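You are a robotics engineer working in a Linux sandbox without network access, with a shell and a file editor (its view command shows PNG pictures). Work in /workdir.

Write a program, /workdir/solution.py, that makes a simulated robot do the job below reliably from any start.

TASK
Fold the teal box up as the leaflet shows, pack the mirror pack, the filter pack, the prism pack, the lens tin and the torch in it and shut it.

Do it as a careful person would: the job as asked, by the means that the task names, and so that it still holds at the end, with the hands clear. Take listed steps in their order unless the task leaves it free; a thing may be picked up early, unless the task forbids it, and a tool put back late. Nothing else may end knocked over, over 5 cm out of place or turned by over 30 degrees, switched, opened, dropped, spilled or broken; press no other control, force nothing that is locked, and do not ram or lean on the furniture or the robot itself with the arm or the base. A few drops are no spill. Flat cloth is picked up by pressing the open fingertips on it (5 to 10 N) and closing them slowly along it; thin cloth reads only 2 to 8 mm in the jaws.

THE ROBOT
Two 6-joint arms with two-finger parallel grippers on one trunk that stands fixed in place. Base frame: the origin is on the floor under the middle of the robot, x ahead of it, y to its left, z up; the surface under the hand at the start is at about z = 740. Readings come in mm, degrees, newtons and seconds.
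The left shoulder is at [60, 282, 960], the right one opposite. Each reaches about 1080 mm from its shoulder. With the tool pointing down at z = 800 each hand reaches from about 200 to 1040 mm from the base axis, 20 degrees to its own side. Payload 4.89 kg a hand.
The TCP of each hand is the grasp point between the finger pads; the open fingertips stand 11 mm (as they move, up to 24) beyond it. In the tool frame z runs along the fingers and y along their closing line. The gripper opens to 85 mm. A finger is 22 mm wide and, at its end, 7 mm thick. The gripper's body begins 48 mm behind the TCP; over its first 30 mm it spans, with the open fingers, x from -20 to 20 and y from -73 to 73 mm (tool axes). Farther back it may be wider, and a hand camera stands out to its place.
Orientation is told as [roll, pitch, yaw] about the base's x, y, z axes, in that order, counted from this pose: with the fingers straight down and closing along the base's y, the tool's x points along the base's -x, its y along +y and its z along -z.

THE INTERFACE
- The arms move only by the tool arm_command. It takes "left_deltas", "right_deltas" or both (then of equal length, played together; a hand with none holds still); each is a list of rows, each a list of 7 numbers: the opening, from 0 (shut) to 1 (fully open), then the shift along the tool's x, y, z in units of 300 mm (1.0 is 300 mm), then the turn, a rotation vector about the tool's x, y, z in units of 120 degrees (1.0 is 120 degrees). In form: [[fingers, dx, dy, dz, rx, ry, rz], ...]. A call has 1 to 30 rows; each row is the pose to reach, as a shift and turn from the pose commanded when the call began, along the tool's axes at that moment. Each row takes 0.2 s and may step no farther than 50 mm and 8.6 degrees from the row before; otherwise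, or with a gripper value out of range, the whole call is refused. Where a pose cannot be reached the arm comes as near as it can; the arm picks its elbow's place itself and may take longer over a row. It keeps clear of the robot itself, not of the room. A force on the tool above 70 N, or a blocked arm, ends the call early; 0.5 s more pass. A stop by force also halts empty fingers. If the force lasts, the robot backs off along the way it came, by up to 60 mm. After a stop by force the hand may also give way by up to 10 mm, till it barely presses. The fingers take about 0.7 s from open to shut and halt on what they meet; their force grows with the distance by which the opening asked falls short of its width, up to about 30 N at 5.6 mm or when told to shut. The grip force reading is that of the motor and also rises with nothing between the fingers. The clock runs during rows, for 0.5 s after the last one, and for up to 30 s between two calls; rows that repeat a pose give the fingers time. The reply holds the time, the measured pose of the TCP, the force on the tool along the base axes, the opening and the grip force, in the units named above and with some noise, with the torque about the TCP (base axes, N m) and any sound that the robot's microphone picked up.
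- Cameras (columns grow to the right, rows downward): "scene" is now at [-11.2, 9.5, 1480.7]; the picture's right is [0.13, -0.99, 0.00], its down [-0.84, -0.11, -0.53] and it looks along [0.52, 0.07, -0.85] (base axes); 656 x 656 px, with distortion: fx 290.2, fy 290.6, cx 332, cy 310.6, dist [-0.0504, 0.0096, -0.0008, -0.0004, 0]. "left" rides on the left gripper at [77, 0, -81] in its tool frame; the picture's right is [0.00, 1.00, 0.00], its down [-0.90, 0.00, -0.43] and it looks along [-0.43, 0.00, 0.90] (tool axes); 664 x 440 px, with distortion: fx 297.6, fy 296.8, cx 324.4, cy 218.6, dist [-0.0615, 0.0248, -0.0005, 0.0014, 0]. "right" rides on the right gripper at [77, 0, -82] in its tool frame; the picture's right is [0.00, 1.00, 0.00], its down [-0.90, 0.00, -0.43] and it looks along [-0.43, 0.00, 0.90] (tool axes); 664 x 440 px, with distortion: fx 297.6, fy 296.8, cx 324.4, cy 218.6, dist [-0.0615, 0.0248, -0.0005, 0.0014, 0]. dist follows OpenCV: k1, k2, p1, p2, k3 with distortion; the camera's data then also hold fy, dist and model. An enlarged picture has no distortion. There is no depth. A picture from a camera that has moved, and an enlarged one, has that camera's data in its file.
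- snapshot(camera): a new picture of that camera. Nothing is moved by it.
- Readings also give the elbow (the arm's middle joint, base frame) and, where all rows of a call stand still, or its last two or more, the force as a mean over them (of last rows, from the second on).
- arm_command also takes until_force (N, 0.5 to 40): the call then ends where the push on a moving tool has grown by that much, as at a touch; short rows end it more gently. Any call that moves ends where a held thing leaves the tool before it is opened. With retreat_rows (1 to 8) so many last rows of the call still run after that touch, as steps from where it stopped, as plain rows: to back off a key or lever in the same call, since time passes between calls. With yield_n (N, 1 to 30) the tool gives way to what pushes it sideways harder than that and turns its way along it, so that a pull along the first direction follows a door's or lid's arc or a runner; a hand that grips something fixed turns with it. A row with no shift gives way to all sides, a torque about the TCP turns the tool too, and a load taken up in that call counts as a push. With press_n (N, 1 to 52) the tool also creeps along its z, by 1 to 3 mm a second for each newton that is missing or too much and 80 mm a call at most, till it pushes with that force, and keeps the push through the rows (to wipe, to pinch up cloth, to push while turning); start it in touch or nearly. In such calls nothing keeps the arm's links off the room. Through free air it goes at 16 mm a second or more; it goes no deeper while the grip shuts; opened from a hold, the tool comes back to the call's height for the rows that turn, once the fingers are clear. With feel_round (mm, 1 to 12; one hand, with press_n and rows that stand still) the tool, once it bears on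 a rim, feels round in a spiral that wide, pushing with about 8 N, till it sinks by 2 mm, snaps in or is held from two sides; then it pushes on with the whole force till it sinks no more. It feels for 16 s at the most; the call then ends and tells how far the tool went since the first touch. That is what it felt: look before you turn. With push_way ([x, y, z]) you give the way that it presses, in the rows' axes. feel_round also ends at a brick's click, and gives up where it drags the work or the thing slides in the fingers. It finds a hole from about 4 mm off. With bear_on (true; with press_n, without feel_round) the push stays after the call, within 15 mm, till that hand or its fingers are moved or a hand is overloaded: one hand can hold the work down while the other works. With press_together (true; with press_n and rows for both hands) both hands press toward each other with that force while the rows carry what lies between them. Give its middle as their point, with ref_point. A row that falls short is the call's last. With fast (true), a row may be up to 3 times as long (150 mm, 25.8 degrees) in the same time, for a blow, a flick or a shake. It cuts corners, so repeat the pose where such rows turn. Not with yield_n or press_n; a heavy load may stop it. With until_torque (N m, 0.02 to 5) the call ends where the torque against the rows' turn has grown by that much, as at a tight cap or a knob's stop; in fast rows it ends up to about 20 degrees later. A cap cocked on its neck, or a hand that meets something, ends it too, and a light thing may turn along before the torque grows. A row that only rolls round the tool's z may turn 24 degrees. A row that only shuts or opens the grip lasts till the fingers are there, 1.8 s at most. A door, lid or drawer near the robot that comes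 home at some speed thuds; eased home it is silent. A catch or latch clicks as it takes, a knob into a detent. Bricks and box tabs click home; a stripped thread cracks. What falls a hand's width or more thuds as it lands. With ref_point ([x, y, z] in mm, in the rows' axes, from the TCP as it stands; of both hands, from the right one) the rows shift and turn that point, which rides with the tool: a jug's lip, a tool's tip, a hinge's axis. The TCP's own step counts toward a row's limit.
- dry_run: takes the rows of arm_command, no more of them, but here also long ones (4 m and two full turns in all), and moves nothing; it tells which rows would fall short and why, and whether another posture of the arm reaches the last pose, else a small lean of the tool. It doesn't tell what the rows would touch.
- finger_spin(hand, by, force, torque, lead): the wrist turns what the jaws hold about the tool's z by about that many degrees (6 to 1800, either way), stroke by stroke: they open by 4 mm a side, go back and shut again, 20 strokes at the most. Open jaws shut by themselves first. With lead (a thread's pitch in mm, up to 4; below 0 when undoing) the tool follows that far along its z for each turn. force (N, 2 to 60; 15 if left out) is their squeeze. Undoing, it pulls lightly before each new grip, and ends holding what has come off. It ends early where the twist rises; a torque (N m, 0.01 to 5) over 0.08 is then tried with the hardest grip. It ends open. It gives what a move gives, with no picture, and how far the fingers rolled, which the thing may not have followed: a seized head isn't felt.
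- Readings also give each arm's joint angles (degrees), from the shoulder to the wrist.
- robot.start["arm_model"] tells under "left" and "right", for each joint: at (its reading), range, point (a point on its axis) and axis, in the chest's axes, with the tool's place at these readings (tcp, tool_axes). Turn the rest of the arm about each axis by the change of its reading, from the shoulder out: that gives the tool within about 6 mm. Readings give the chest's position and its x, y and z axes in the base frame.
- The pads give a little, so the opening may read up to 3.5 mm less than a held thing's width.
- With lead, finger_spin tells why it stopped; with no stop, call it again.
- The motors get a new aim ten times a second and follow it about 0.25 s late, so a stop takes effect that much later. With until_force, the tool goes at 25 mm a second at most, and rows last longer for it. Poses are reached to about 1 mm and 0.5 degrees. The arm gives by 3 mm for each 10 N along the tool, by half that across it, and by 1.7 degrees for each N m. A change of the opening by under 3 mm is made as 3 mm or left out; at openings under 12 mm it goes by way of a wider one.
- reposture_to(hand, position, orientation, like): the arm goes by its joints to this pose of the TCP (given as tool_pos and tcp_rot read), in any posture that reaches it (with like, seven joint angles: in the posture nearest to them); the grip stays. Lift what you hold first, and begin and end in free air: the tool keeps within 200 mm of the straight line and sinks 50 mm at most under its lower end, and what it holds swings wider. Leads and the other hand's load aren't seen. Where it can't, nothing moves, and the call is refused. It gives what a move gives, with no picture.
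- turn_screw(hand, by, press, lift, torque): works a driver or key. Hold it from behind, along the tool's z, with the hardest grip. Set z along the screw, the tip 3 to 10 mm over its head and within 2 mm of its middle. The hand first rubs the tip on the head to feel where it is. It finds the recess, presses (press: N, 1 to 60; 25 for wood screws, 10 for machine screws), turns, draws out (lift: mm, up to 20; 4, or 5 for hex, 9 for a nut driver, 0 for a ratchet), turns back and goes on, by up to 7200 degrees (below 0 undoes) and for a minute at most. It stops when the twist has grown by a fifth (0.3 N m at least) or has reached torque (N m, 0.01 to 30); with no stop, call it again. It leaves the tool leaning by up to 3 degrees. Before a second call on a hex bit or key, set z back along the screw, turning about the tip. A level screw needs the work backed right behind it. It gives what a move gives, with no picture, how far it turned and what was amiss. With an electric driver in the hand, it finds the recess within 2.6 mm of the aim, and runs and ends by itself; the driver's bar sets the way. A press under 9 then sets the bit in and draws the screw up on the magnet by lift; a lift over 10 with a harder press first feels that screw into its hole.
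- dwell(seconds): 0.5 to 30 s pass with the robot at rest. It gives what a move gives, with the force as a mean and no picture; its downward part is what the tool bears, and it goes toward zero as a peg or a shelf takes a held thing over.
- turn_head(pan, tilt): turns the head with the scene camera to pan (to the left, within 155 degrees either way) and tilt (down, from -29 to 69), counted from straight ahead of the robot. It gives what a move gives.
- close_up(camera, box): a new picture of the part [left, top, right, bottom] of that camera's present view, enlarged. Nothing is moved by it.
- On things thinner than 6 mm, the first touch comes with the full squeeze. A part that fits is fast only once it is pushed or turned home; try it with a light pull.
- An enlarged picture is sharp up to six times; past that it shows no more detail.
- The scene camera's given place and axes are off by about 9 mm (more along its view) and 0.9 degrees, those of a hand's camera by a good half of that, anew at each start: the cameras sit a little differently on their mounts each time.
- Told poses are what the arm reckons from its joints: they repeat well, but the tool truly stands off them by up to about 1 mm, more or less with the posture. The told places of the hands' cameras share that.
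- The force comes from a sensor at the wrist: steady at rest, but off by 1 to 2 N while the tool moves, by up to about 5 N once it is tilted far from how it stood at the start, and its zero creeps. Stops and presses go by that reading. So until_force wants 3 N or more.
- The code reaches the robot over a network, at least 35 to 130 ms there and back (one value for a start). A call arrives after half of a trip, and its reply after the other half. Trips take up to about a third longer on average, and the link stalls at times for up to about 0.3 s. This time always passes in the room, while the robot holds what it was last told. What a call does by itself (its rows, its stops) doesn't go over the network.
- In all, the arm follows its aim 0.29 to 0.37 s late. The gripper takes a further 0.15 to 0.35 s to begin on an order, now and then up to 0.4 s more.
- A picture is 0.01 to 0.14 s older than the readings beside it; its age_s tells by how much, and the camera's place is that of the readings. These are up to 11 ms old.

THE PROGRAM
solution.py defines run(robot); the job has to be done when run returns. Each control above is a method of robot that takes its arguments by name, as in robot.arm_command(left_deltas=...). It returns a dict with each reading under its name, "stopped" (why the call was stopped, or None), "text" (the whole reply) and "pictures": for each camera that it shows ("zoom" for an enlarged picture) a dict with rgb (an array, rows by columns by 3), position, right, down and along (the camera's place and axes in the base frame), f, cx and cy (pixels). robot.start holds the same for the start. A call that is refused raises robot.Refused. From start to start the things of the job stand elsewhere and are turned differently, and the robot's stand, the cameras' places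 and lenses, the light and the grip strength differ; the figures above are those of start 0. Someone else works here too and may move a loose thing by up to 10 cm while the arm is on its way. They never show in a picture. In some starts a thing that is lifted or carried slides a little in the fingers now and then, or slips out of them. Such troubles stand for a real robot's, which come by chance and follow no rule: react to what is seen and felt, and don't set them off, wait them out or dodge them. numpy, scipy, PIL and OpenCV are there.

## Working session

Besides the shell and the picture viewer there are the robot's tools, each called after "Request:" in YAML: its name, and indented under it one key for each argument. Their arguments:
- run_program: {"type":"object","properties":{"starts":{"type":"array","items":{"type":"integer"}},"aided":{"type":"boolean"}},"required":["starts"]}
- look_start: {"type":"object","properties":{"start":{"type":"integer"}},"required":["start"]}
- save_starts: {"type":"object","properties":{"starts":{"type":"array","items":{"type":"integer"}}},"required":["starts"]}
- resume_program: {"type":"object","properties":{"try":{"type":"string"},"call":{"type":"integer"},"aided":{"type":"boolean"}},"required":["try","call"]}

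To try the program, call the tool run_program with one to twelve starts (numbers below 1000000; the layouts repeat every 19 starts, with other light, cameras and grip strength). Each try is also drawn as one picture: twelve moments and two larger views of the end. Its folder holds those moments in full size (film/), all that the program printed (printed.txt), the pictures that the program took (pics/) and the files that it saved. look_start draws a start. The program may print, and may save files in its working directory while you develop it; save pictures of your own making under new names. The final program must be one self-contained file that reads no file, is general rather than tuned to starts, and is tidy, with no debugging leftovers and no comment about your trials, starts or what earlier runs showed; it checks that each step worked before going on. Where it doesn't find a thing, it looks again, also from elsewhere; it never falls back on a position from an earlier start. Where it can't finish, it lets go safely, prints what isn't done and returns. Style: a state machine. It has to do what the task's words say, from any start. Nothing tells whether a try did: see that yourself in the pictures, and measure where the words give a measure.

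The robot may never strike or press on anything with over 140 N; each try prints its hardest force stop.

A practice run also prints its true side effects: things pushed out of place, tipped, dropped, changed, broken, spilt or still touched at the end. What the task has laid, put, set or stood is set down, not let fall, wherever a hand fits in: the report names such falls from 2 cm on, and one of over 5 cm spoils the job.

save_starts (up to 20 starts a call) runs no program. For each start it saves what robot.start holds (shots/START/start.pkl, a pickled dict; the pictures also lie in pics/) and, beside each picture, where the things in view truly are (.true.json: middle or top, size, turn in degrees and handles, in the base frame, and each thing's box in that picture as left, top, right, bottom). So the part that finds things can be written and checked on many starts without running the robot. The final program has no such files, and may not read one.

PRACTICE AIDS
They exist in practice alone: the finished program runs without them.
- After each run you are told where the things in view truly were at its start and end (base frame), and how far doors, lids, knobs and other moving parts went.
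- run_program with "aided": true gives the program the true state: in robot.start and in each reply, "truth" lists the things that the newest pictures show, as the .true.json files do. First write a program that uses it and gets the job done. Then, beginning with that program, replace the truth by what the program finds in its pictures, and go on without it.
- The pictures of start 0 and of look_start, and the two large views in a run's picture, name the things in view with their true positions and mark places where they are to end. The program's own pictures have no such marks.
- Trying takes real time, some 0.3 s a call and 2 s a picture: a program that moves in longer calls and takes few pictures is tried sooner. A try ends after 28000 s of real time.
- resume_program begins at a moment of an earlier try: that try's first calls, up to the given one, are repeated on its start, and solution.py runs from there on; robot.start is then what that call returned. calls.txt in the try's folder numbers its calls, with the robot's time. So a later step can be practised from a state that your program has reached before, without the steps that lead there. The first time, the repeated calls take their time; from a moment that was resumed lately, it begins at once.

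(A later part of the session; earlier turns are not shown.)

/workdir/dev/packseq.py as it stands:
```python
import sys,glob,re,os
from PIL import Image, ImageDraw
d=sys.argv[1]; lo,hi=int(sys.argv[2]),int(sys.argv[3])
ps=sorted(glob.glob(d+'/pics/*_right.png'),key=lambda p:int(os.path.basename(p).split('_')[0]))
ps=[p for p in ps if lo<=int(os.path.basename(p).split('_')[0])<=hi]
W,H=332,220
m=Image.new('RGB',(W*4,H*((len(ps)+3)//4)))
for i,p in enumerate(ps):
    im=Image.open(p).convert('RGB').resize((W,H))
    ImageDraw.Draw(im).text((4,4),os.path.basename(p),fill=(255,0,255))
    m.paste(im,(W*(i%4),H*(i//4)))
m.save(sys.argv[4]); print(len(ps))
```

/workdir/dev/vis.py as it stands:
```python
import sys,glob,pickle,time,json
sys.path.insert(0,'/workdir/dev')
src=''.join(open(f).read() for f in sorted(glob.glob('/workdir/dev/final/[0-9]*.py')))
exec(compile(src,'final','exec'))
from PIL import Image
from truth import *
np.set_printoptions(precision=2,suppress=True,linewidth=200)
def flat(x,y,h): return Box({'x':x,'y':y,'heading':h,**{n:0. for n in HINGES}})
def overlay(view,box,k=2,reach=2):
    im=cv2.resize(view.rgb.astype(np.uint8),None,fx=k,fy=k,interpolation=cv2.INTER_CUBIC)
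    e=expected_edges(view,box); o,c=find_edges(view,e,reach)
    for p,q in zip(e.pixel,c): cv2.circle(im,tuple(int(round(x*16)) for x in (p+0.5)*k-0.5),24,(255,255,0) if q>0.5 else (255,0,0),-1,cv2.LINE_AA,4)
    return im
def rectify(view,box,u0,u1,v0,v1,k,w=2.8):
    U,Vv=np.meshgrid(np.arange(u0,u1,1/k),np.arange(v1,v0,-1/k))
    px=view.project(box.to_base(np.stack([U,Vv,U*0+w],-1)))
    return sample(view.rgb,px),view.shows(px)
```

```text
truly, at the start (base frame, mm): teal box middle [535.0, 177.0, 741.0], turned -83.0 degrees; mirror pack middle [479.0, -131.0, 753.0], turned -92.0 degrees; teal box inside top [537.0, 178.0, 743.0], turned -83.0 degrees; filter pack middle [476.0, -221.0, 752.0], turned -92.0 degrees; prism pack middle [394.0, -128.0, 755.0], turned -92.0 degrees; lens tin middle [391.0, -217.0, 753.0], turned -92.0 degrees; torch middle [308.0, -169.0, 753.0], turned -92.0 degrees; teal box left back ear middle [636.0, 301.0, 741.0], turned to 0.0 degrees (shut 90.0, open 0.0); teal box back wall middle [650.0, 191.0, 741.0], turned to -0.0 degrees (shut 90.0, open 0.0); teal box left side middle [522.0, 287.0, 741.0], turned to 0.0 degrees (shut 90.0, open 0.0); teal box left lid wing middle [751.0, 305.0, 741.0], turned to 0.0 degrees (shut 90.0, open 0.0); teal box lid middle [760.0, 205.0, 741.0], turned to 0.0 degrees (shut 90.0, open 0.0); blue cloth middle [611.0, -408.0, 766.0], its own corners [[733.0, -405.0, 745.0], [625.0, -445.0, 745.0], [490.0, -435.0, 764.0], [623.0, -415.0, 792.0]], 20% lying open; teal box right back ear middle [663.0, 82.0, 741.0], turned to 0.0 degrees (shut 90.0, open 0.0); grey tray middle [635.0, -435.0, 752.0], turned -180.0 degrees; teal box right lid wing middle [775.0, 105.0, 741.0], turned to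 0.0 degrees (shut 90.0, open 0.0)
truly, at the end (base frame, mm): teal box middle [435.0, 295.0, 741.0], turned -89.0 degrees; teal box inside top [437.0, 295.0, 743.0], turned -89.0 degrees; cream goods tray middle [393.0, -173.0, 746.0], turned -92.0 degrees; teal box left lid wing middle [437.0, 378.0, 771.0], turned to 87.7 degrees (shut 90.0, open 0.0); teal box left side middle [434.0, 382.0, 766.0], turned to 89.5 degrees (shut 90.0, open 0.0); orange t-shirt middle [645.0, 655.0, 746.0], its own corners (two of the hem, then the upper outer ends) [[811.0, 779.0, 742.0], [478.0, 779.0, 742.0], [576.0, 676.0, 745.0], [713.0, 672.0, 745.0]], the middle of its top edge [645.0, 755.0, 746.0], 49% lying open; teal box lid middle [441.0, 295.0, 789.0], turned to 91.6 degrees (shut 90.0, open 0.0); teal box right side middle [437.0, 208.0, 766.0], turned to 89.2 degrees (shut 90.0, open 0.0); teal box right lid wing middle [440.0, 212.0, 771.0], turned to 87.7 degrees (shut 90.0, open 0.0); teal box wall top middle [347.0, 293.0, 790.0], turned to 89.6 degrees (shut 90.0, open 0.0); teal box back wall middle [527.0, 296.0, 766.0], turned to 88.4 degrees (shut 90.0, open 0.0); teal box lid flap middle [354.0, 293.0, 770.0], turned to 88.2 degrees (shut 90.0, open 0.0); teal box inner wall middle [350.0, 293.0, 766.0], turned to 89.6 degrees (shut 90.0, open 0.0); teal box front wall middle [343.0, 293.0, 766.0], turned to 89.4 degrees (shut 90.0, open 0.0); blue cloth middle [611.0, -408.0, 766.0], its own corners [[733.0, -405.0, 745.0], [625.0, -445.0, 745.0], [490.0, -435.0, 764.0], [623.0, -415.0, 792.0]], 20% lying open
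truly, parts that move: teal box left back ear turns from 90 (shut) to 0 (open) degrees: 0 at the start, -27.9 to 142.4 on the way, 89.5 at the end; teal box back wall turns from 90 (shut) to 0 (open) degrees: -0 at the start, -0.3 to 90.2 on the way, 88.4 at the end; teal box left side turns from 90 (shut) to 0 (open) degrees: 0 at the start, 0 to 146.5 on the way, 89.5 at the end; teal box left lid wing turns from 90 (shut) to 0 (open) degrees: 0 at the start, 0 to 127.5 on the way, 87.7 at the end; teal box lid turns from 90 (shut) to 0 (open) degrees: 0 at the start, -0.2 to 91.6 on the way, 91.6 at the end; teal box right back ear turns from 90 (shut) to 0 (open) degrees: 0 at the start, -24.5 to 145.8 on the way, 89.5 at the end; teal box right lid wing turns from 90 (shut) to 0 (open) degrees: 0 at the start, 0 to 127.3 on the way, 87.7 at the end; teal box right front ear turns from 90 (shut) to 0 (open) degrees: -0 at the start, -24.6 to 136.4 on the way, 89.6 at the end
The box is packed and shut.

start 218: the program ran to its end; ended at 1195 s after 530 calls; force stops 0; side effects: none; picture: runs/065_start218/film.png
truly, at the start (base frame, mm): teal box middle [570.0, 221.0, 741.0], turned -83.0 degrees; mirror pack middle [539.0, -159.0, 753.0], turned -96.0 degrees; teal box inside top [572.0, 221.0, 743.0], turned -83.0 degrees; filter pack middle [529.0, -249.0, 752.0], turned -96.0 degrees; prism pack middle [454.0, -150.0, 755.0], turned -96.0 degrees; lens tin middle [445.0, -240.0, 753.0], turned -96.0 degrees; torch middle [365.0, -187.0, 753.0], turned -96.0 degrees; teal box back wall middle [685.0, 236.0, 741.0], turned to -0.0 degrees (shut 90.0, open 0.0); teal box left back ear middle [670.0, 345.0, 741.0], turned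 to 0.0 degrees (shut 90.0, open 0.0); teal box left side middle [556.0, 330.0, 741.0], turned to 0.0 degrees (shut 90.0, open 0.0); blue cloth middle [661.0, -408.0, 766.0], its own corners [[783.0, -405.0, 745.0], [675.0, -445.0, 745.0], [540.0, -435.0, 764.0], [673.0, -415.0, 792.0]], 20% lying open; teal box right back ear middle [699.0, 126.0, 741.0], turned to 0.0 degrees (shut 90.0, open 0.0); teal box right side middle [584.0, 111.0, 741.0], turned to 0.0 degrees (shut 90.0, open 0.0); teal box lid middle [794.0, 250.0, 741.0], turned to 0.0 degrees (shut 90.0, open 0.0); teal box front wall middle [455.0, 206.0, 741.0], turned to -0.0 degrees (shut 90.0, open 0.0); teal box left lid wing middle [784.0, 350.0, 741.0], turned to 0.0 degrees (shut 90.0, open 0.0)
truly, at the end (base frame, mm): teal box middle [438.0, 291.0, 741.0], turned -91.0 degrees; teal box inside top [439.0, 291.0, 743.0], turned -91.0 degrees; cream goods tray middle [449.0, -195.0, 746.0], turned -96.0 degrees; teal box left lid wing middle [442.0, 374.0, 771.0], turned to 87.7 degrees (shut 90.0, open 0.0); teal box left side middle [439.0, 378.0, 766.0], turned to 89.2 degrees (shut 90.0, open 0.0); teal box right side middle [437.0, 204.0, 766.0], turned to 89.2 degrees (shut 90.0, open 0.0); teal box lid middle [444.0, 291.0, 789.0], turned to 91.7 degrees (shut 90.0, open 0.0); teal box right lid wing middle [440.0, 208.0, 771.0], turned to 87.7 degrees (shut 90.0, open 0.0); orange t-shirt middle [695.0, 655.0, 746.0], its own corners (two of the hem, then the upper outer ends) [[861.0, 779.0, 742.0], [528.0, 779.0, 742.0], [626.0, 676.0, 745.0], [763.0, 672.0, 745.0]], the middle of its top edge [695.0, 755.0, 746.0], 49% lying open; teal box wall top middle [349.0, 292.0, 790.0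], turned to 90.0 degrees (shut 90.0, open 0.0); teal box lid flap middle [357.0, 292.0, 769.0], turned to 88.1 degrees (shut 90.0, open 0.0); teal box back wall middle [530.0, 290.0, 766.0], turned to 88.4 degrees (shut 90.0, open 0.0); teal box inner wall middle [353.0, 292.0, 766.0], turned to 89.2 degrees (shut 90.0, open 0.0); teal box front wall middle [346.0, 292.0, 766.0], turned to 89.4 degrees (shut 90.0, open 0.0)
truly, parts that move: teal box back wall turns from 90 (shut) to 0 (open) degrees: -0 at the start, -0.1 to 90.1 on the way, 88.4 at the end; teal box left back ear turns from 90 (shut) to 0 (open) degrees: 0 at the start, -29.2 to 141.5 on the way, 89.5 at the end; teal box left side turns from 90 (shut) to 0 (open) degrees: 0 at the start, 0 to 147 on the way, 89.2 at the end; teal box right back ear turns from 90 (shut) to 0 (open) degrees: 0 at the start, -22.3 to 145.4 on the way, 89.5 at the end; teal box right side turns from 90 (shut) to 0 (open) degrees: 0 at the start, 0 to 144.1 on the way, 89.2 at the end; teal box lid turns from 90 (shut) to 0 (open) degrees: 0 at the start, -0.1 to 91.7 on the way, 91.7 at the end; teal box front wall turns from 90 (shut) to 0 (open) degrees: -0 at the start, -0 to 91.2 on the way, 89.4 at the end; teal box left lid wing turns from 90 (shut) to 0 (open) degrees: 0 at the start, 0 to 127.8 on the way, 87.7 at the end
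The box is packed and shut.

start 219: the program ran to its end; ended at 1186 s after 533 calls; force stops 0; side effects: none; picture: runs/065_start219/film.png
truly, at the start (base frame, mm): teal box middle [405.0, 253.0, 741.0], turned -77.0 degrees; mirror pack middle [489.0, 39.0, 753.0], turned -89.0 degrees; teal box inside top [407.0, 253.0, 743.0], turned -77.0 degrees; filter pack middle [489.0, -51.0, 752.0], turned -89.0 degrees; prism pack middle [404.0, 38.0, 755.0], turned -89.0 degrees; lens tin middle [404.0, -52.0, 753.0], turned -89.0 degrees; torch middle [319.0, -8.0, 753.0], turned -89.0 degrees; teal box left lid wing middle [606.0, 403.0, 741.0], turned to 0.0 degrees (shut 90.0, open 0.0); teal box left back ear middle [492.0, 386.0, 741.0], turned to 0.0 degrees (shut 90.0, open 0.0); teal box lid middle [625.0, 304.0, 741.0], turned to 0.0 degrees (shut 90.0, open 0.0); teal box lid flap middle [729.0, 328.0, 741.0], turned to 0.0 degrees (shut 90.0, open 0.0); teal box back wall middle [518.0, 279.0, 741.0], turned to -0.0 degrees (shut 90.0, open 0.0); teal box right lid wing middle [651.0, 206.0, 741.0], turned to 0.0 degrees (shut 90.0, open 0.0); teal box left side middle [380.0, 361.0, 741.0], turned to 0.0 degrees (shut 90.0, open 0.0); blue cloth middle [661.0, -309.0, 766.0], its own corners [[783.0, -305.0, 745.0], [675.0, -345.0, 745.0], [540.0, -335.0, 764.0], [673.0, -315.0, 792.0]], 20% lying open; teal box right back ear middle [542.0, 171.0, 741.0], turned to 0.0 degrees (shut 90.0, open 0.0)
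truly, at the end (base frame, mm): teal box inside top [440.0, 296.0, 743.0], turned -91.0 degrees; cream goods tray middle [404.0, -7.0, 746.0], turned -89.0 degrees; teal box left lid wing middle [442.0, 379.0, 771.0], turned to 87.7 degrees (shut 90.0, open 0.0); teal box left side middle [440.0, 383.0, 766.0], turned to 89.3 degrees (shut 90.0, open 0.0); teal box lid middle [444.0, 296.0, 790.0], turned to 90.4 degrees (shut 90.0, open 0.0); teal box right side middle [437.0, 209.0, 766.0], turned to 89.2 degrees (shut 90.0, open 0.0); teal box right lid wing middle [439.0, 213.0, 771.0], turned to 87.7 degrees (shut 90.0, open 0.0); teal box wall top middle [350.0, 297.0, 789.0], turned to 90.6 degrees (shut 90.0, open 0.0); teal box lid flap middle [357.0, 297.0, 770.0], turned to 89.6 degrees (shut 90.0, open 0.0); teal box back wall middle [530.0, 295.0, 766.0], turned to 89.5 degrees (shut 90.0, open 0.0); teal box inner wall middle [354.0, 297.0, 766.0], turned to 88.5 degrees (shut 90.0, open 0.0); teal box front wall middle [347.0, 297.0, 766.0], turned to 89.4 degrees (shut 90.0, open 0.0); orange t-shirt middle [695.0, 755.0, 746.0], its own corners (two of the hem, then the upper outer ends) [[861.0, 879.0, 742.0], [529.0, 879.0, 742.0], [626.0, 776.0, 745.0], [764.0, 771.0, 745.0]], the middle of its top edge [695.0, 855.0, 746.0], 49% lying open; blue cloth middle [661.0, -309.0, 766.0], its own corners [[783.0, -305.0, 745.0], [675.0, -345.0, 745.0], [540.0, -335.0, 764.0], [673.0, -315.0, 792.0]], 20% lying open; grey tray middle [685.0, -335.0, 752.0], turned 180.0 degrees
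truly, parts that move: teal box left lid wing turns from 90 (shut) to 0 (open) degrees: 0 at the start, 0 to 127.9 on the way, 87.7 at the end; teal box left back ear turns from 90 (shut) to 0 (open) degrees: 0 at the start, -27.9 to 143.1 on the way, 89.6 at the end; teal box lid turns from 90 (shut) to 0 (open) degrees: 0 at the start, -0.2 to 90.4 on the way, 90.4 at the end; teal box lid flap turns from 90 (shut) to 0 (open) degrees: 0 at the start, 0 to 123.5 on the way, 89.6 at the end; teal box back wall turns from 90 (shut) to 0 (open) degrees: -0 at the start, -0 to 90.3 on the way, 89.5 at the end; teal box right lid wing turns from 90 (shut) to 0 (open) degrees: 0 at the start, 0 to 126.5 on the way, 87.7 at the end; teal box left side turns from 90 (shut) to 0 (open) degrees: 0 at the start, 0 to 146.5 on the way, 89.3 at the end; teal box right back ear turns from 90 (shut) to 0 (open) degrees: 0 at the start, -25 to 147.6 on the way, 89.6 at the end
The box is packed and shut.

start 220: the program ran to its end; ended at 1236 s after 546 calls; force stops 0; side effects: none; picture: runs/065_start220/film.png
truly, at the start (base frame, mm): teal box middle [548.0, 189.0, 741.0], turned -24.0 degrees; mirror pack middle [521.0, -119.0, 753.0], turned -83.0 degrees; teal box inside top [549.0, 191.0, 743.0], turned -24.0 degrees; filter pack middle [532.0, -208.0, 752.0], turned -83.0 degrees; prism pack middle [437.0, -128.0, 755.0], turned -83.0 degrees; lens tin middle [447.0, -218.0, 753.0], turned -83.0 degrees; torch middle [357.0, -183.0, 753.0], turned -83.0 degrees; blue cloth middle [661.0, -409.0, 766.0], its own corners [[783.0, -405.0, 745.0], [675.0, -445.0, 745.0], [540.0, -435.0, 764.0], [673.0, -415.0, 792.0]], 20% lying open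; grey tray middle [685.0, -435.0, 752.0], turned 180.0 degrees; teal box right side middle [649.0, 144.0, 741.0], turned to 0.0 degrees (shut 90.0, open 0.0); teal box right back ear middle [696.0, 249.0, 741.0], turned to 0.0 degrees (shut 90.0, open 0.0); teal box back wall middle [596.0, 295.0, 741.0], turned to -0.0 degrees (shut 90.0, open 0.0); teal box right front ear middle [601.0, 37.0, 741.0], turned to -0.0 degrees (shut 90.0, open 0.0); teal box front wall middle [501.0, 84.0, 741.0], turned to -0.0 degrees (shut 90.0, open 0.0); teal box left side middle [447.0, 235.0, 741.0], turned to 0.0 degrees (shut 90.0, open 0.0); teal box left back ear middle [495.0, 340.0, 741.0], turned to 0.0 degrees (shut 90.0, open 0.0)
truly, at the end (base frame, mm): teal box middle [439.0, 293.0, 741.0], turned -89.0 degrees; teal box inside top [441.0, 293.0, 743.0], turned -89.0 degrees; cream goods tray middle [442.0, -173.0, 746.0], turned -83.0 degrees; teal box left lid wing middle [440.0, 376.0, 771.0], turned to 87.7 degrees (shut 90.0, open 0.0); teal box left side middle [437.0, 380.0, 766.0], turned to 89.5 degrees (shut 90.0, open 0.0); teal box lid middle [445.0, 294.0, 790.0], turned to 90.5 degrees (shut 90.0, open 0.0); teal box right side middle [441.0, 207.0, 766.0], turned to 89.4 degrees (shut 90.0, open 0.0); teal box right lid wing middle [443.0, 211.0, 771.0], turned to 87.7 degrees (shut 90.0, open 0.0); orange t-shirt middle [695.0, 655.0, 746.0], its own corners (two of the hem, then the upper outer ends) [[861.0, 779.0, 742.0], [529.0, 779.0, 742.0], [627.0, 676.0, 745.0], [764.0, 671.0, 745.0]], the middle of its top edge [695.0, 755.0, 746.0], 49% lying open; teal box wall top middle [351.0, 292.0, 790.0], turned to 89.6 degrees (shut 90.0, open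 0.0); teal box back wall middle [531.0, 295.0, 766.0], turned to 89.3 degrees (shut 90.0, open 0.0); teal box lid flap middle [358.0, 292.0, 771.0], turned to 89.5 degrees (shut 90.0, open 0.0); teal box inner wall middle [354.0, 292.0, 766.0], turned to 89.6 degrees (shut 90.0, open 0.0); teal box front wall middle [347.0, 291.0, 766.0], turned to 89.4 degrees (shut 90.0, open 0.0)
truly, parts that move: teal box right side turns from 90 (shut) to 0 (open) degrees: 0 at the start, 0 to 145.3 on the way, 89.4 at the end; teal box right back ear turns from 90 (shut) to 0 (open) degrees: 0 at the start, -25.7 to 144.8 on the way, 89.5 at the end; teal box back wall turns from 90 (shut) to 0 (open) degrees: -0 at the start, -0.2 to 90.5 on the way, 89.3 at the end; teal box right front ear turns from 90 (shut) to 0 (open) degrees: -0 at the start, -25.7 to 137.5 on the way, 89.6 at the end; teal box front wall turns from 90 (shut) to 0 (open) degrees: -0 at the start, -0 to 90.8 on the way, 89.4 at the end; teal box left side turns from 90 (shut) to 0 (open) degrees: 0 at the start, 0 to 145.4 on the way, 89.5 at the end; teal box left back ear turns from 90 (shut) to 0 (open) degrees: 0 at the start, -25.8 to 145.9 on the way, 89.5 at the end; teal box inner wall turns from 90 (shut) to 0 (open) degrees: 0 at the start, 0 to 109.1 on the way, 89.6 at the end
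The box is packed and shut.

start 221: the program ran to its end; ended at 1640 s after 769 calls; force stops 0; side effects: none; picture: runs/065_start221/film.png
truly, at the start (base frame, mm): teal box middle [447.0, 220.0, 741.0], turned -58.0 degrees; mirror pack middle [396.0, -66.0, 753.0], turned -1.0 degrees; teal box inside top [448.0, 221.0, 743.0], turned -58.0 degrees; filter pack middle [486.0, -67.0, 752.0], turned -1.0 degrees; prism pack middle [395.0, -151.0, 755.0], turned -1.0 degrees; lens tin middle [485.0, -152.0, 753.0], turned -1.0 degrees; torch middle [439.0, -237.0, 753.0], turned -1.0 degrees; blue cloth middle [711.0, -359.0, 766.0], its own corners [[833.0, -355.0, 745.0], [725.0, -395.0, 745.0], [590.0, -385.0, 764.0], [723.0, -365.0, 792.0]], 20% lying open; teal box right side middle [505.0, 126.0, 741.0], turned to 0.0 degrees (shut 90.0, open 0.0); teal box right back ear middle [603.0, 188.0, 741.0], turned to 0.0 degrees (shut 90.0, open 0.0); teal box back wall middle [545.0, 282.0, 741.0], turned to -0.0 degrees (shut 90.0, open 0.0); grey tray middle [735.0, -385.0, 752.0], turned 180.0 degrees; teal box right front ear middle [406.0, 65.0, 741.0], turned to -0.0 degrees (shut 90.0, open 0.0); teal box right lid wing middle [695.0, 256.0, 741.0], turned to 0.0 degrees (shut 90.0, open 0.0); cream goods tray middle [440.0, -152.0, 746.0], turned -1.0 degrees; teal box front wall middle [349.0, 159.0, 741.0], turned to -0.0 degrees (shut 90.0, open 0.0)
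truly, at the end (base frame, mm): teal box middle [442.0, 290.0, 741.0], turned -90.0 degrees; mirror pack middle [494.0, 324.0, 752.0], turned 0.0 degrees; teal box inside top [443.0, 290.0, 743.0], turned -90.0 degrees; filter pack middle [397.0, 326.0, 751.0], turned 5.0 degrees; prism pack middle [446.0, 286.0, 754.0], turned 3.0 degrees; lens tin middle [496.0, 179.0, 749.0], turned -9.0 degrees; torch middle [439.0, -237.0, 753.0], turned -1.0 degrees; cream goods tray middle [440.0, -152.0, 746.0], turned -1.0 degrees; teal box left lid wing middle [603.0, 379.0, 856.0], turned to 70.5 degrees (shut 90.0, open 0.0); teal box left side middle [442.0, 377.0, 766.0], turned to 89.5 degrees (shut 90.0, open 0.0); teal box left back ear middle [532.0, 350.0, 766.0], turned to 86.1 degrees (shut 90.0, open 0.0); teal box right lid wing middle [604.0, 202.0, 856.0], turned to 69.8 degrees (shut 90.0, open 0.0); teal box right side middle [442.0, 203.0, 766.0], turned to 90.1 degrees (shut 90.0, open 0.0); teal box wall top middle [353.0, 290.0, 789.0], turned to 92.9 degrees (shut 90.0, open 0.0); teal box lid flap middle [649.0, 290.0, 932.0], turned to 72.4 degrees (shut 90.0, open 0.0); teal box lid middle [617.0, 290.0, 844.0], turned to 23.1 degrees (shut 90.0, open 0.0)
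truly, parts that move: teal box right side turns from 90 (shut) to 0 (open) degrees: 0 at the start, 0 to 146.4 on the way, 90.1 at the end; teal box right back ear turns from 90 (shut) to 0 (open) degrees: 0 at the start, -27.9 to 146.2 on the way, 86.8 at the end; teal box back wall turns from 90 (shut) to 0 (open) degrees: -0 at the start, -0 to 44.4 on the way, 35.8 at the end; teal box right front ear turns from 90 (shut) to 0 (open) degrees: -0 at the start, -27.9 to 137.5 on the way, 89.6 at the end; teal box right lid wing turns from 90 (shut) to 0 (open) degrees: 0 at the start, 0 to 126.7 on the way, 69.8 at the end; teal box front wall turns from 90 (shut) to 0 (open) degrees: -0 at the start, -0 to 91.1 on the way, 89.4 at the end; teal box inner wall turns from 90 (shut) to 0 (open) degrees: -0 at the start, -0 to 108.6 on the way, 86.2 at the end; teal box wall top turns from 90 (shut) to 0 (open) degrees: -0 at the start, -0 to 97.5 on the way, 92.9 at the end
pack_good: a good has slipped out of the fingers
Not done: packing the goods; guiding the wings into the box; tucking the flap in; pressing the lid shut.

start 222: the program ran to its end; ended at 1214 s after 539 calls; force stops 0; side effects: none; picture: runs/065_start222/film.png
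truly, at the start (base frame, mm): teal box middle [478.0, 216.0, 741.0], turned -101.0 degrees; mirror pack middle [574.0, -78.0, 753.0], turned -88.0 degrees; teal box inside top [480.0, 215.0, 743.0], turned -101.0 degrees; filter pack middle [577.0, -168.0, 752.0], turned -88.0 degrees; prism pack middle [489.0, -80.0, 755.0], turned -88.0 degrees; lens tin middle [492.0, -170.0, 753.0], turned -88.0 degrees; torch middle [405.0, -128.0, 753.0], turned -88.0 degrees; blue cloth middle [711.0, -359.0, 766.0], its own corners [[833.0, -355.0, 745.0], [725.0, -395.0, 745.0], [590.0, -385.0, 764.0], [723.0, -365.0, 792.0]], 20% lying open; grey tray middle [735.0, -385.0, 752.0], turned 180.0 degrees; teal box left back ear middle [613.0, 301.0, 741.0], turned to 0.0 degrees (shut 90.0, open 0.0); teal box left lid wing middle [723.0, 269.0, 741.0], turned to 0.0 degrees (shut 90.0, open 0.0); cream goods tray middle [490.0, -125.0, 746.0], turned -88.0 degrees; teal box left side middle [500.0, 324.0, 741.0], turned to 0.0 degrees (shut 90.0, open 0.0); kit box leaflet middle [985.0, -165.0, 873.0], turned -90.0 degrees; teal box back wall middle [591.0, 193.0, 741.0], turned to -0.0 degrees (shut 90.0, open 0.0); teal box lid middle [700.0, 171.0, 741.0], turned to 0.0 degrees (shut 90.0, open 0.0)
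truly, at the end (base frame, mm): teal box middle [436.0, 294.0, 741.0], turned -89.0 degrees; teal box inside top [438.0, 294.0, 743.0], turned -89.0 degrees; cream goods tray middle [490.0, -125.0, 746.0], turned -88.0 degrees; teal box left lid wing middle [437.0, 377.0, 770.0], turned to 87.8 degrees (shut 90.0, open 0.0); teal box left side middle [434.0, 380.0, 766.0], turned to 89.6 degrees (shut 90.0, open 0.0); teal box lid middle [442.0, 294.0, 789.0], turned to 91.8 degrees (shut 90.0, open 0.0); teal box right side middle [439.0, 207.0, 766.0], turned to 89.6 degrees (shut 90.0, open 0.0); teal box right lid wing middle [441.0, 211.0, 770.0], turned to 87.8 degrees (shut 90.0, open 0.0); teal box wall top middle [348.0, 292.0, 789.0], turned to 93.3 degrees (shut 90.0, open 0.0); teal box back wall middle [528.0, 296.0, 766.0], turned to 88.7 degrees (shut 90.0, open 0.0); teal box lid flap middle [356.0, 292.0, 768.0], turned to 88.1 degrees (shut 90.0, open 0.0); teal box inner wall middle [352.0, 292.0, 765.0], turned to 85.8 degrees (shut 90.0, open 0.0); teal box front wall middle [345.0, 291.0, 766.0], turned to 89.4 degrees (shut 90.0, open 0.0); orange t-shirt middle [745.0, 705.0, 746.0], its own corners (two of the hem, then the upper outer ends) [[911.0, 829.0, 742.0], [579.0, 829.0, 742.0], [676.0, 726.0, 745.0], [814.0, 721.0, 745.0]], the middle of its top edge [745.0, 805.0, 746.0], 49% lying open; blue cloth middle [711.0, -359.0, 766.0], its own corners [[833.0, -355.0, 745.0], [725.0, -395.0, 745.0], [590.0, -385.0, 764.0], [723.0, -365.0, 792.0]], 20% lying open
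truly, parts that move: teal box left back ear turns from 90 (shut) to 0 (open) degrees: 0 at the start, -27.7 to 143.5 on the way, 89.5 at the end; teal box left lid wing turns from 90 (shut) to 0 (open) degrees: 0 at the start, 0 to 128 on the way, 87.8 at the end; teal box left side turns from 90 (shut) to 0 (open) degrees: 0 at the start, 0 to 146 on the way, 89.6 at the end; teal box back wall turns from 90 (shut) to 0 (open) degrees: -0 at the start, -0.2 to 90.1 on the way, 88.7 at the end; teal box lid turns from 90 (shut) to 0 (open) degrees: 0 at the start, -0.2 to 91.8 on the way, 91.8 at the end; teal box right side turns from 90 (shut) to 0 (open) degrees: 0 at the start, 0 to 146.5 on the way, 89.6 at the end; teal box right back ear turns from 90 (shut) to 0 (open) degrees: 0 at the start, -27.9 to 145.1 on the way, 89.5 at the end; teal box right front ear turns from 90 (shut) to 0 (open) degrees: -0 at the start, -27.9 to 137.4 on the way, 89.6 at the end
The box is packed and shut.

start 223: the program ran to its end; ended at 1205 s after 542 calls; force stops 0; side effects: none; picture: runs/065_start223/film.png
truly, at the start (base frame, mm): teal box middle [530.0, 247.0, 741.0], turned -122.0 degrees; mirror pack middle [443.0, -186.0, 753.0], turned 178.0 degrees; teal box inside top [531.0, 246.0, 743.0], turned -122.0 degrees; filter pack middle [353.0, -184.0, 752.0], turned 178.0 degrees; prism pack middle [446.0, -101.0, 755.0], turned 178.0 degrees; lens tin middle [356.0, -99.0, 753.0], turned 178.0 degrees; torch middle [404.0, -15.0, 753.0], turned 178.0 degrees; teal box left back ear middle [686.0, 280.0, 741.0], turned to 0.0 degrees (shut 90.0, open 0.0); teal box left lid wing middle [778.0, 211.0, 741.0], turned to 0.0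 degrees (shut 90.0, open 0.0); teal box left side middle [588.0, 341.0, 741.0], turned to 0.0 degrees (shut 90.0, open 0.0); teal box back wall middle [628.0, 186.0, 741.0], turned to -0.0 degrees (shut 90.0, open 0.0); teal box lid middle [722.0, 127.0, 741.0], turned to 0.0 degrees (shut 90.0, open 0.0); blue cloth middle [661.0, -359.0, 766.0], its own corners [[783.0, -355.0, 745.0], [675.0, -395.0, 745.0], [540.0, -385.0, 764.0], [673.0, -365.0, 792.0]], 20% lying open; grey tray middle [685.0, -385.0, 752.0], turned 180.0 degrees; teal box right back ear middle [569.0, 92.0, 741.0], turned to 0.0 degrees (shut 90.0, open 0.0); teal box left front ear middle [488.0, 403.0, 741.0], turned to -0.0 degrees (shut 90.0, open 0.0)
truly, at the end (base frame, mm): teal box middle [437.0, 297.0, 741.0], turned -88.0 degrees; teal box inside top [439.0, 297.0, 743.0], turned -88.0 degrees; cream goods tray middle [401.0, -100.0, 746.0], turned 178.0 degrees; teal box left lid wing middle [437.0, 379.0, 771.0], turned to 87.7 degrees (shut 90.0, open 0.0); teal box left side middle [435.0, 383.0, 766.0], turned to 89.6 degrees (shut 90.0, open 0.0); teal box lid middle [443.0, 297.0, 789.0], turned to 90.9 degrees (shut 90.0, open 0.0); teal box right side middle [440.0, 210.0, 766.0], turned to 89.6 degrees (shut 90.0, open 0.0); teal box right lid wing middle [442.0, 214.0, 771.0], turned to 87.7 degrees (shut 90.0, open 0.0); teal box wall top middle [349.0, 294.0, 789.0], turned to 93.3 degrees (shut 90.0, open 0.0); teal box back wall middle [529.0, 299.0, 766.0], turned to 89.2 degrees (shut 90.0, open 0.0); teal box lid flap middle [356.0, 294.0, 770.0], turned to 89.1 degrees (shut 90.0, open 0.0); teal box inner wall middle [353.0, 294.0, 765.0], turned to 85.8 degrees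 (shut 90.0, open 0.0); teal box front wall middle [345.0, 294.0, 766.0], turned to 89.4 degrees (shut 90.0, open 0.0); orange t-shirt middle [695.0, 705.0, 746.0], its own corners (two of the hem, then the upper outer ends) [[861.0, 829.0, 742.0], [529.0, 829.0, 742.0], [626.0, 726.0, 745.0], [764.0, 721.0, 745.0]], the middle of its top edge [695.0, 805.0, 746.0], 49% lying open; blue cloth middle [661.0, -359.0, 766.0], its own corners [[783.0, -355.0, 745.0], [675.0, -395.0, 745.0], [540.0, -385.0, 764.0], [673.0, -365.0, 792.0]], 20% lying open
truly, parts that move: teal box left back ear turns from 90 (shut) to 0 (open) degrees: 0 at the start, -27.9 to 145.6 on the way, 89.5 at the end; teal box left lid wing turns from 90 (shut) to 0 (open) degrees: 0 at the start, 0 to 127.6 on the way, 87.7 at the end; teal box left side turns from 90 (shut) to 0 (open) degrees: 0 at the start, 0 to 146.4 on the way, 89.6 at the end; teal box back wall turns from 90 (shut) to 0 (open) degrees: -0 at the start, -0.3 to 90.5 on the way, 89.2 at the end; teal box lid turns from 90 (shut) to 0 (open) degrees: 0 at the start, -0.3 to 90.9 on the way, 90.9 at the end; teal box right back ear turns from 90 (shut) to 0 (open) degrees: 0 at the start, -26.1 to 145.8 on the way, 89.5 at the end; teal box left front ear turns from 90 (shut) to 0 (open) degrees: -0 at the start, -27.9 to 137.1 on the way, 89.6 at the end; teal box right side turns from 90 (shut) to 0 (open) degrees: 0 at the start, 0 to 145.5 on the way, 89.6 at the end
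The box is packed and shut.
```

```bash
cd /workdir && ls runs/065_start221/pics | grep right.png | sort -n | tr '\n' ' ' | sed 's/_right.png//g'; echo; python3 dev/packseq.py runs/065_start221 470 600 /tmp/m.png
```

```text
000 017 020 022 034 115 188 216 398 400 402 404 410 411 428 430 436 437 454 456 462 463 480 482 488 489 505 507 509 514 515 546 549 551 556 557 588 590 592 597 598 629 631 633 638 639 670 672 674 679 680 711 713 715 720 721 752 754 756 762 763 793 795 797 803 804 
19
```

View /tmp/m.png

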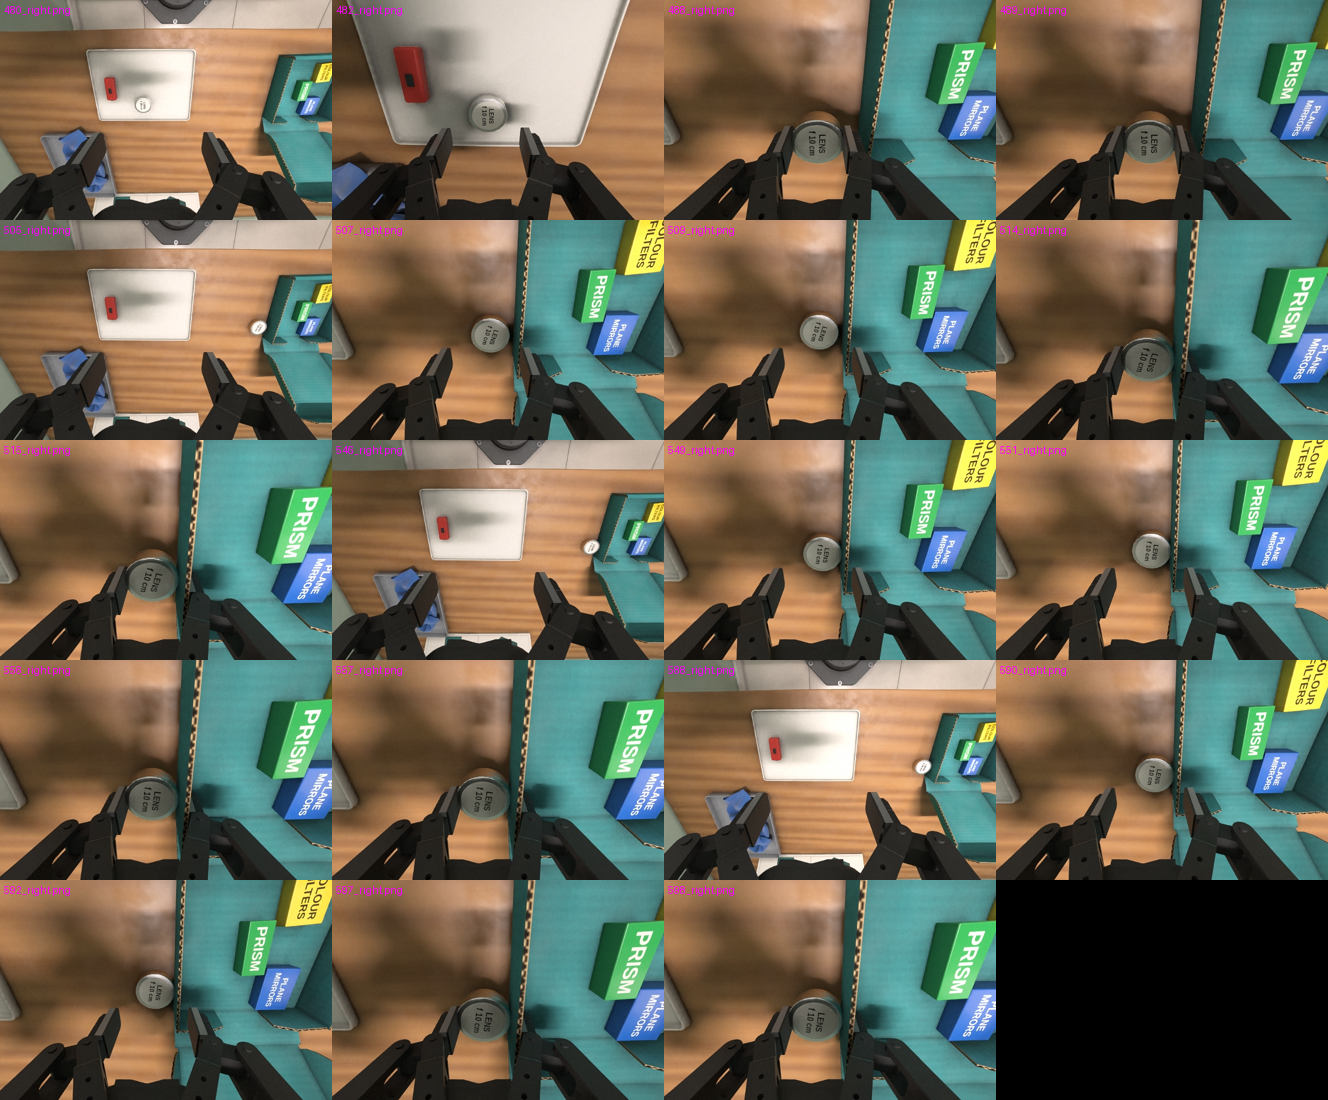

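```bash
cd /workdir && cp solution.py dev/solution_v1_final.py && cat dev/build.py && ls dev dev/final && cat dev/final/9*.py 2>/dev/null | head -220; cat dev/ed.py
```

```text
"""build.py final | dev [override] | resume RUN CALL STATE [override]"""
import sys,glob,pickle,numpy as np,py_compile
src=''.join(open(f).read() for f in sorted(glob.glob('/workdir/dev/final/[0-9]*.py')))
if sys.argv[1]!='final':
    R=None
    if sys.argv[1]=='resume':
        D=pickle.load(open(glob.glob(f'/workdir/runs/{sys.argv[2]}')[0]+'/data.pkl','rb')); d=[d for d in D if d['call']==int(sys.argv[3])][0]
        R=dict(only='only' in sys.argv,call=d['call'],state=sys.argv[4],box={k:float(v) for k,v in {**d['after'],**{k:v for k,v in d['truth'].items() if abs(v-d['after'][k])>3}}.items()},mounts={h:[float(x) for x in m] for h,m in d['mounts'].items()},packed=list(d['packed']))
    src+=open('/workdir/dev/hook.py').read().replace('__OVERRIDE__',str('override' in sys.argv)).replace('__RESUME__',repr(R))
open('/workdir/solution.py','w').write(src); py_compile.compile('/workdir/solution.py',doraise=True); print(len(src.splitlines()),'lines')
dev:
build.py
e1.py
e10.py
e11.py
e12.py
e13.py
e14.py
e15.py
e16.py
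e17.py
e18.py
e19.py
e2.py
e20.py
e3.py
e4.py
e5.py
e6.py
e7.py
e8.py
e9.py
ed.py
final
hook.py
ik.py
lib0.py
lib1.py
lib2.py
log.sh
mk.sh
mock.py
mont.py
packed.py
packseq.py
rec.py
rect.py
roll.sh
solution_v1_final.py
sum.sh
t_agree.py
t_corner.py
t_measure.py
t_roll.py
tail.py
tinset.py
truth.py
vis.py

dev/final:
00_head.py
10_model.py
20_vision.py
30_goods.py
40_arms.py
50_poses.py
60_job.py
def sub(f,a,b,n=1):
    s=open(f).read(); assert s.count(a)>=1,(f,a[:60]); open(f,'w').write(s.replace(a,b,n))
def cut(f,a,b,new):
    s=open(f).read(); i=s.index(a); j=s.index(b,i); open(f,'w').write(s[:i]+new+s[j:])
HD,MO,V,G,A,P,J=(f'/workdir/dev/final/{n}.py' for n in '00_head 10_model 20_vision 30_goods 40_arms 50_poses 60_job'.split()); H='/workdir/dev/hook.py'
```

```bash
cd /workdir
sed -n 435,475p runs/065_start221/calls.txt | tr '\n' ';'; ls runs/065_start215/pics | grep right.png | sort -n | tr '\n' ' ' | sed 's/_right.png//g'
```

```text
435 986.0 s snapshot;436 987.2 s arm_command;437 988.3 s arm_command;438 989.7 s arm_command;439 991.2 s arm_command;440 992.7 s arm_command;441 994.1 s arm_command;442 996.8 s arm_command;443 998.3 s arm_command;444 1001.8 s arm_command;445 1001.9 s snapshot;446 1005.3 s arm_command;447 1005.4 s snapshot;448 1008.8 s arm_command;449 1010.5 s arm_command;450 1013.2 s arm_command;451 1013.2 s snapshot;452 1016.9 s arm_command;453 1016.9 s snapshot;454 1018.7 s arm_command;455 1018.8 s snapshot;456 1022.3 s arm_command;457 1028.2 s arm_command;458 1029.5 s arm_command;459 1030.5 s arm_command;460 1030.6 s snapshot;461 1030.8 s snapshot;462 1031.9 s arm_command;463 1033.8 s arm_command;464 1038.0 s arm_command;465 1039.5 s arm_command;466 1041.2 s arm_command;467 1042.8 s arm_command;468 1044.7 s arm_command;469 1047.4 s arm_command;470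 1049.1 s arm_command;471 1052.6 s arm_command;472 1052.6 s snapshot;473 1056.1 s arm_command;474 1056.2 s snapshot;475 1063.4 s arm_command;000 018 020 023 035 116 189 217 399 401 403 424 426 432 433 450 452 454 460 461 478 480 482 488 489 506 508 510 515 516 534 536 538 543 544 
```

```bash
cd /workdir && cat dev/hook.py; cat dev/log.sh; cat dev/sum.sh; cat dev/rec.py
```

```text
# ================= DEV HOOK (not part of the final program) =================
import builtins, pickle, time, traceback
_LOG=open('log.txt','w')
def print(*a): _LOG.write(' '.join(str(x) for x in a)+'\n'); _LOG.flush()
OVERRIDE=__OVERRIDE__; VERBOSE=True; RESUME=__RESUME__
_KEYS=('t:','left_','right_','chest','head pan','left joints allow','right joints allow')
_REN={'left lid wing':'left wing','right lid wing':'right wing','lid flap':'flap'}
_AB=lambda n:''.join(w[0] for w in n.split()) if ' ' in n else n
_fm=lambda v:','.join(f'{x:.1f}' for x in v)
class _Spy:
    def __init__(s,r): s._r=r; s.start=r.start; s.Refused=r.Refused; s.n=RESUME['call'] if RESUME else 0; s.T={}; s.things={}; s.job=None; s.t=0; s.take(r.start)
    def take(s,r):
        s.t=r.get('t',s.t); s.fresh={}
        for t in r.get('truth') or []:
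            n=t['name']; s.things[n]=t
            if n=='teal box': s.T.update(x=t['centre'][0],y=t['centre'][1],heading=wrap(t['yaw']+90))
            elif 'now' in t: k=_REN.get(n[9:],n[9:]); s.T[k]=s.fresh[k]=t['now']
    def __getattr__(s,name):
        def call(**kw):
            r=getattr(s._r,name)(**kw); s.n+=1; s.take(r)
            for p in r.get('pictures',{}).values(): p['n']=s.n
            x=' / '.join(l for l in r['text'].split('\n') if l.strip() and not l.startswith(_KEYS))
            if name in('arm_command','dwell') and s.job and s.job.box:
                b=s.job.box; o=f'    #{s.n} {s.t:.0f}s'
                for h in HANDS:
                    F=vec(*r[h+'_wrist_force'])
                    if h+'_deltas' in kw or np.linalg.norm(F)>3:
                        R=Rotation.from_euler('xyz',r[h+'_tcp_rot'],degrees=True).as_matrix()@DOWN
                        o+=f" {h[0].upper() if h+'_deltas' in kw else h[0]} {_fm(b.to_box(r[h+'_tool_pos']+TIP*R[:,2]))} F {_fm(F@b.axes)} g{r[h+'_opening']:.0f}/{r[h+'_finger_force']:.0f} |"
                o+=' '+' '.join(f'{_AB(k)}={s.fresh[k]:.0f}' for k in s.job.expected if k in s.fresh)
                o+=f" @{s.T.get('x',0):.0f},{s.T.get('y',0):.0f}"
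                print(o+(' !! '+x[:130] if x else ''))
            elif name=='dry_run': print(f'    #{s.n} dry_run',x[:300])
            return r
        return call
_DATA=[]
def _pack(views): return [(v.camera,{k:x for k,x in v.picture.items() if k!='rgb'}) for v in views]
def _truth(job): return Box({**job.box,**job.robot.T})
def _diff(job,keys):
    T=job.robot.T
    return ' '.join(f"{_AB(k)}={job.box[k]:.1f}"+(f"({job.box[k]-T[k]:+.1f})" if k in T else '') for k in keys)
_seen=[]
_view=Job.view
def view(job,camera):
    v=_view(job,camera); _seen.append(v); return v
Job.view=view
def _record(job,kind,before,expected):
    _DATA.append(dict(kind=kind,before=dict(before or {}),expected=expected,after=dict(job.box or {}),truth=dict(job.robot.T),things=dict(job.robot.things),views=_pack(_seen),mounts=dict(job.mounts),call=job.robot.n,
        packed=set(job.packed),poses={h:tuple(p) for h,p in job.arms.pose.items()}))
    pickle.dump(_DATA,open('data.pkl','wb'))
def _wrap(name):
    f=getattr(Job,name)
    def g(job,*a):
        before,expected=job.box,dict(job.expected); _seen.clear(); t0=time.process_time()
        try: return f(job,*a)
        except Trouble as e:
            if not (OVERRIDE and job.robot.T and name in('inspect','confirm')): raise
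            print('  OVERRIDDEN',e); job.box=_truth(job) if name=='inspect' else job.box; job.expected={} if name=='inspect' else job.expected
        finally:
            _record(job,name,before,expected)
            if job.box:
                T=job.robot.T; off=[k for k in job.box if k in T and abs(job.box[k]-T[k])>(2 if k in PLACE else 6 if k in('front wall','wall top','inner wall') or 'ear' in k else 4)]
                keys=PLACE+[k for k in HINGES if k in expected and name=='inspect' or k in off and name=='inspect']
                print(f'  {name.upper()} #{job.robot.n} {job.robot.t:.0f}s cpu{time.process_time()-t0:.1f}',_diff(job,keys),'agree',_fm([100*agreement([v],job.box).mean() for v in _seen if v.camera!='scene']),
                      'OFF '+','.join(map(_AB,off)) if off and name=='inspect' else '',sorted(k[:4] for k in job.packed) if job.packed and name=='inspect' else '',list(job.astray) or '')
                if name=='find_blank': print('  mounts',{h:_fm(m) for h,m in job.mounts.items()})
                if OVERRIDE and name=='inspect': job.box=job.box.changed({k:T[k] for k in off})
    g.__name__=name; setattr(Job,name,g)
for _n in ('inspect','confirm','find_blank'): _wrap(_n)
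RULES[State.FIND_BLANK]=RULES[State.FIND_BLANK]._replace(action=Job.find_blank)
_find_good=find_good; _JOB=[]
def find_good(view,good,near,reach):
    r=_find_good(view,good,near,reach); n=[k for k in GOODS if GOODS[k].spot==good.spot][0]; t=_JOB[0].robot.things.get(n) if _JOB else None
    if reach!=75 or r and np.abs(r.middle-near).max()<80: print(('    # ' if reach==75 else '')+f"  GOOD {n} pic{view.picture.get('n')} reach {reach}:",r and (_fm(r.middle),r.heading and round(float(r.heading),1),'' if r.good==GOODS[n] else 'SIDE'),'truth',t and (t['centre'],t['yaw']))
    return r
_attempt=attempt
def attempt(job,action,*a):
    if action.__name__!='inspect': print(f'== {action.__name__} {a or ""} #{job.robot.n} {job.robot.t:.0f}s')
    return _attempt(job,action,*a)
_init=Job.__init__
def init(job,robot):
    _init(job,robot); robot.job=job; _JOB.append(job)
    if RESUME:
        job.box=Box(RESUME['box']); job.mounts={h:np.array(m) for h,m in RESUME['mounts'].items()}; job.packed=set(RESUME['packed'])
        job.table_views=[job.view('left')]
        for st in [s for s in State if s.name!=RESUME['state']] if RESUME['only'] else list(State)[:[s.name for s in State].index(RESUME['state'])]: RULES[st]=RULES[st]._replace(is_done=lambda job:True)
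Job.__init__=init
_run=run
def run(robot):
    try: _run(_Spy(robot))
    except Exception: print(traceback.format_exc())
    L=open('log.txt').read().splitlines()
    builtins.print(' '.join(l.split()[1] for l in L if l.startswith('== '))[:0],L[-1][:200])
#!/bin/bash
cd /workdir; cat $(ls -d runs/* | tail -1)/log.txt | cut -c1-${1:-220}
#!/bin/bash
# sum.sh RUNNO : troubles and sequence of each start
for d in /workdir/runs/$1_start*; do echo "--- $(basename $d)"; f=$d/log.txt
grep "^== " $f | awk '{print $2}' | uniq -c | awk '{printf "%s%s ", $2, ($1>1?"x"$1:"")}'; echo
grep -nE "^[a-zA-Z_]+: |OFF|Trace|Error|left the tool|thud|SIDE" $f | grep -vE "OFF (lfe|rfe|lbe|rbe|,)+ " | sed -e 's/cpu[0-9.]* //' | cut -c1-${2:-170} | head -${3:-12}; tail -1 $f | cut -c1-100; done
exec(open('/workdir/dev/vis.py').read())
def records(run):
    d=glob.glob(f'/workdir/runs/{run}')[0]; return d,pickle.load(open(d+'/data.pkl','rb'))
def picfile(d,n):
    calls=[int(l.split()[0]) for l in open(d+'/calls.txt') if 'snapshot' in l]
    files=sorted((f for f in glob.glob(d+'/pics/*.png') if not f.split('/')[-1].startswith('000')),key=lambda f:int(f.split('/')[-1].split('_')[0]))
    return files[calls.index(n)-len(calls)]
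def views_of(d,r):
    out=[]
    for cam,p in r['views']:
        f=picfile(d,p['n'])
        out.append(View(cam,{**p,'rgb':np.array(Image.open(f).convert('RGB'))},r['mounts'].get(cam,np.zeros(6))))
    return out
def tile(ims,cols):
    h=max(i.shape[0] for i in ims); w=max(i.shape[1] for i in ims); rows=-(-len(ims)//cols)
    M=np.zeros((rows*h,cols*w,3),np.uint8)
    for k,i in enumerate(ims): M[k//cols*h:k//cols*h+i.shape[0],k%cols*w:k%cols*w+i.shape[1]]=i
    return M
if __name__=='__main__' and len(sys.argv)>2 and sys.argv[0].endswith('rec.py'):
    d,D=records(sys.argv[1]); ims=[]
    for r in D:
        if str(r['call']) in sys.argv[2:]:
            ims+=[overlay(v,Box(r['after']),k=1.3) for v in views_of(d,r) if v.camera!='scene']
    Image.fromarray(tile(ims,2)).save('/tmp/m.png')
```

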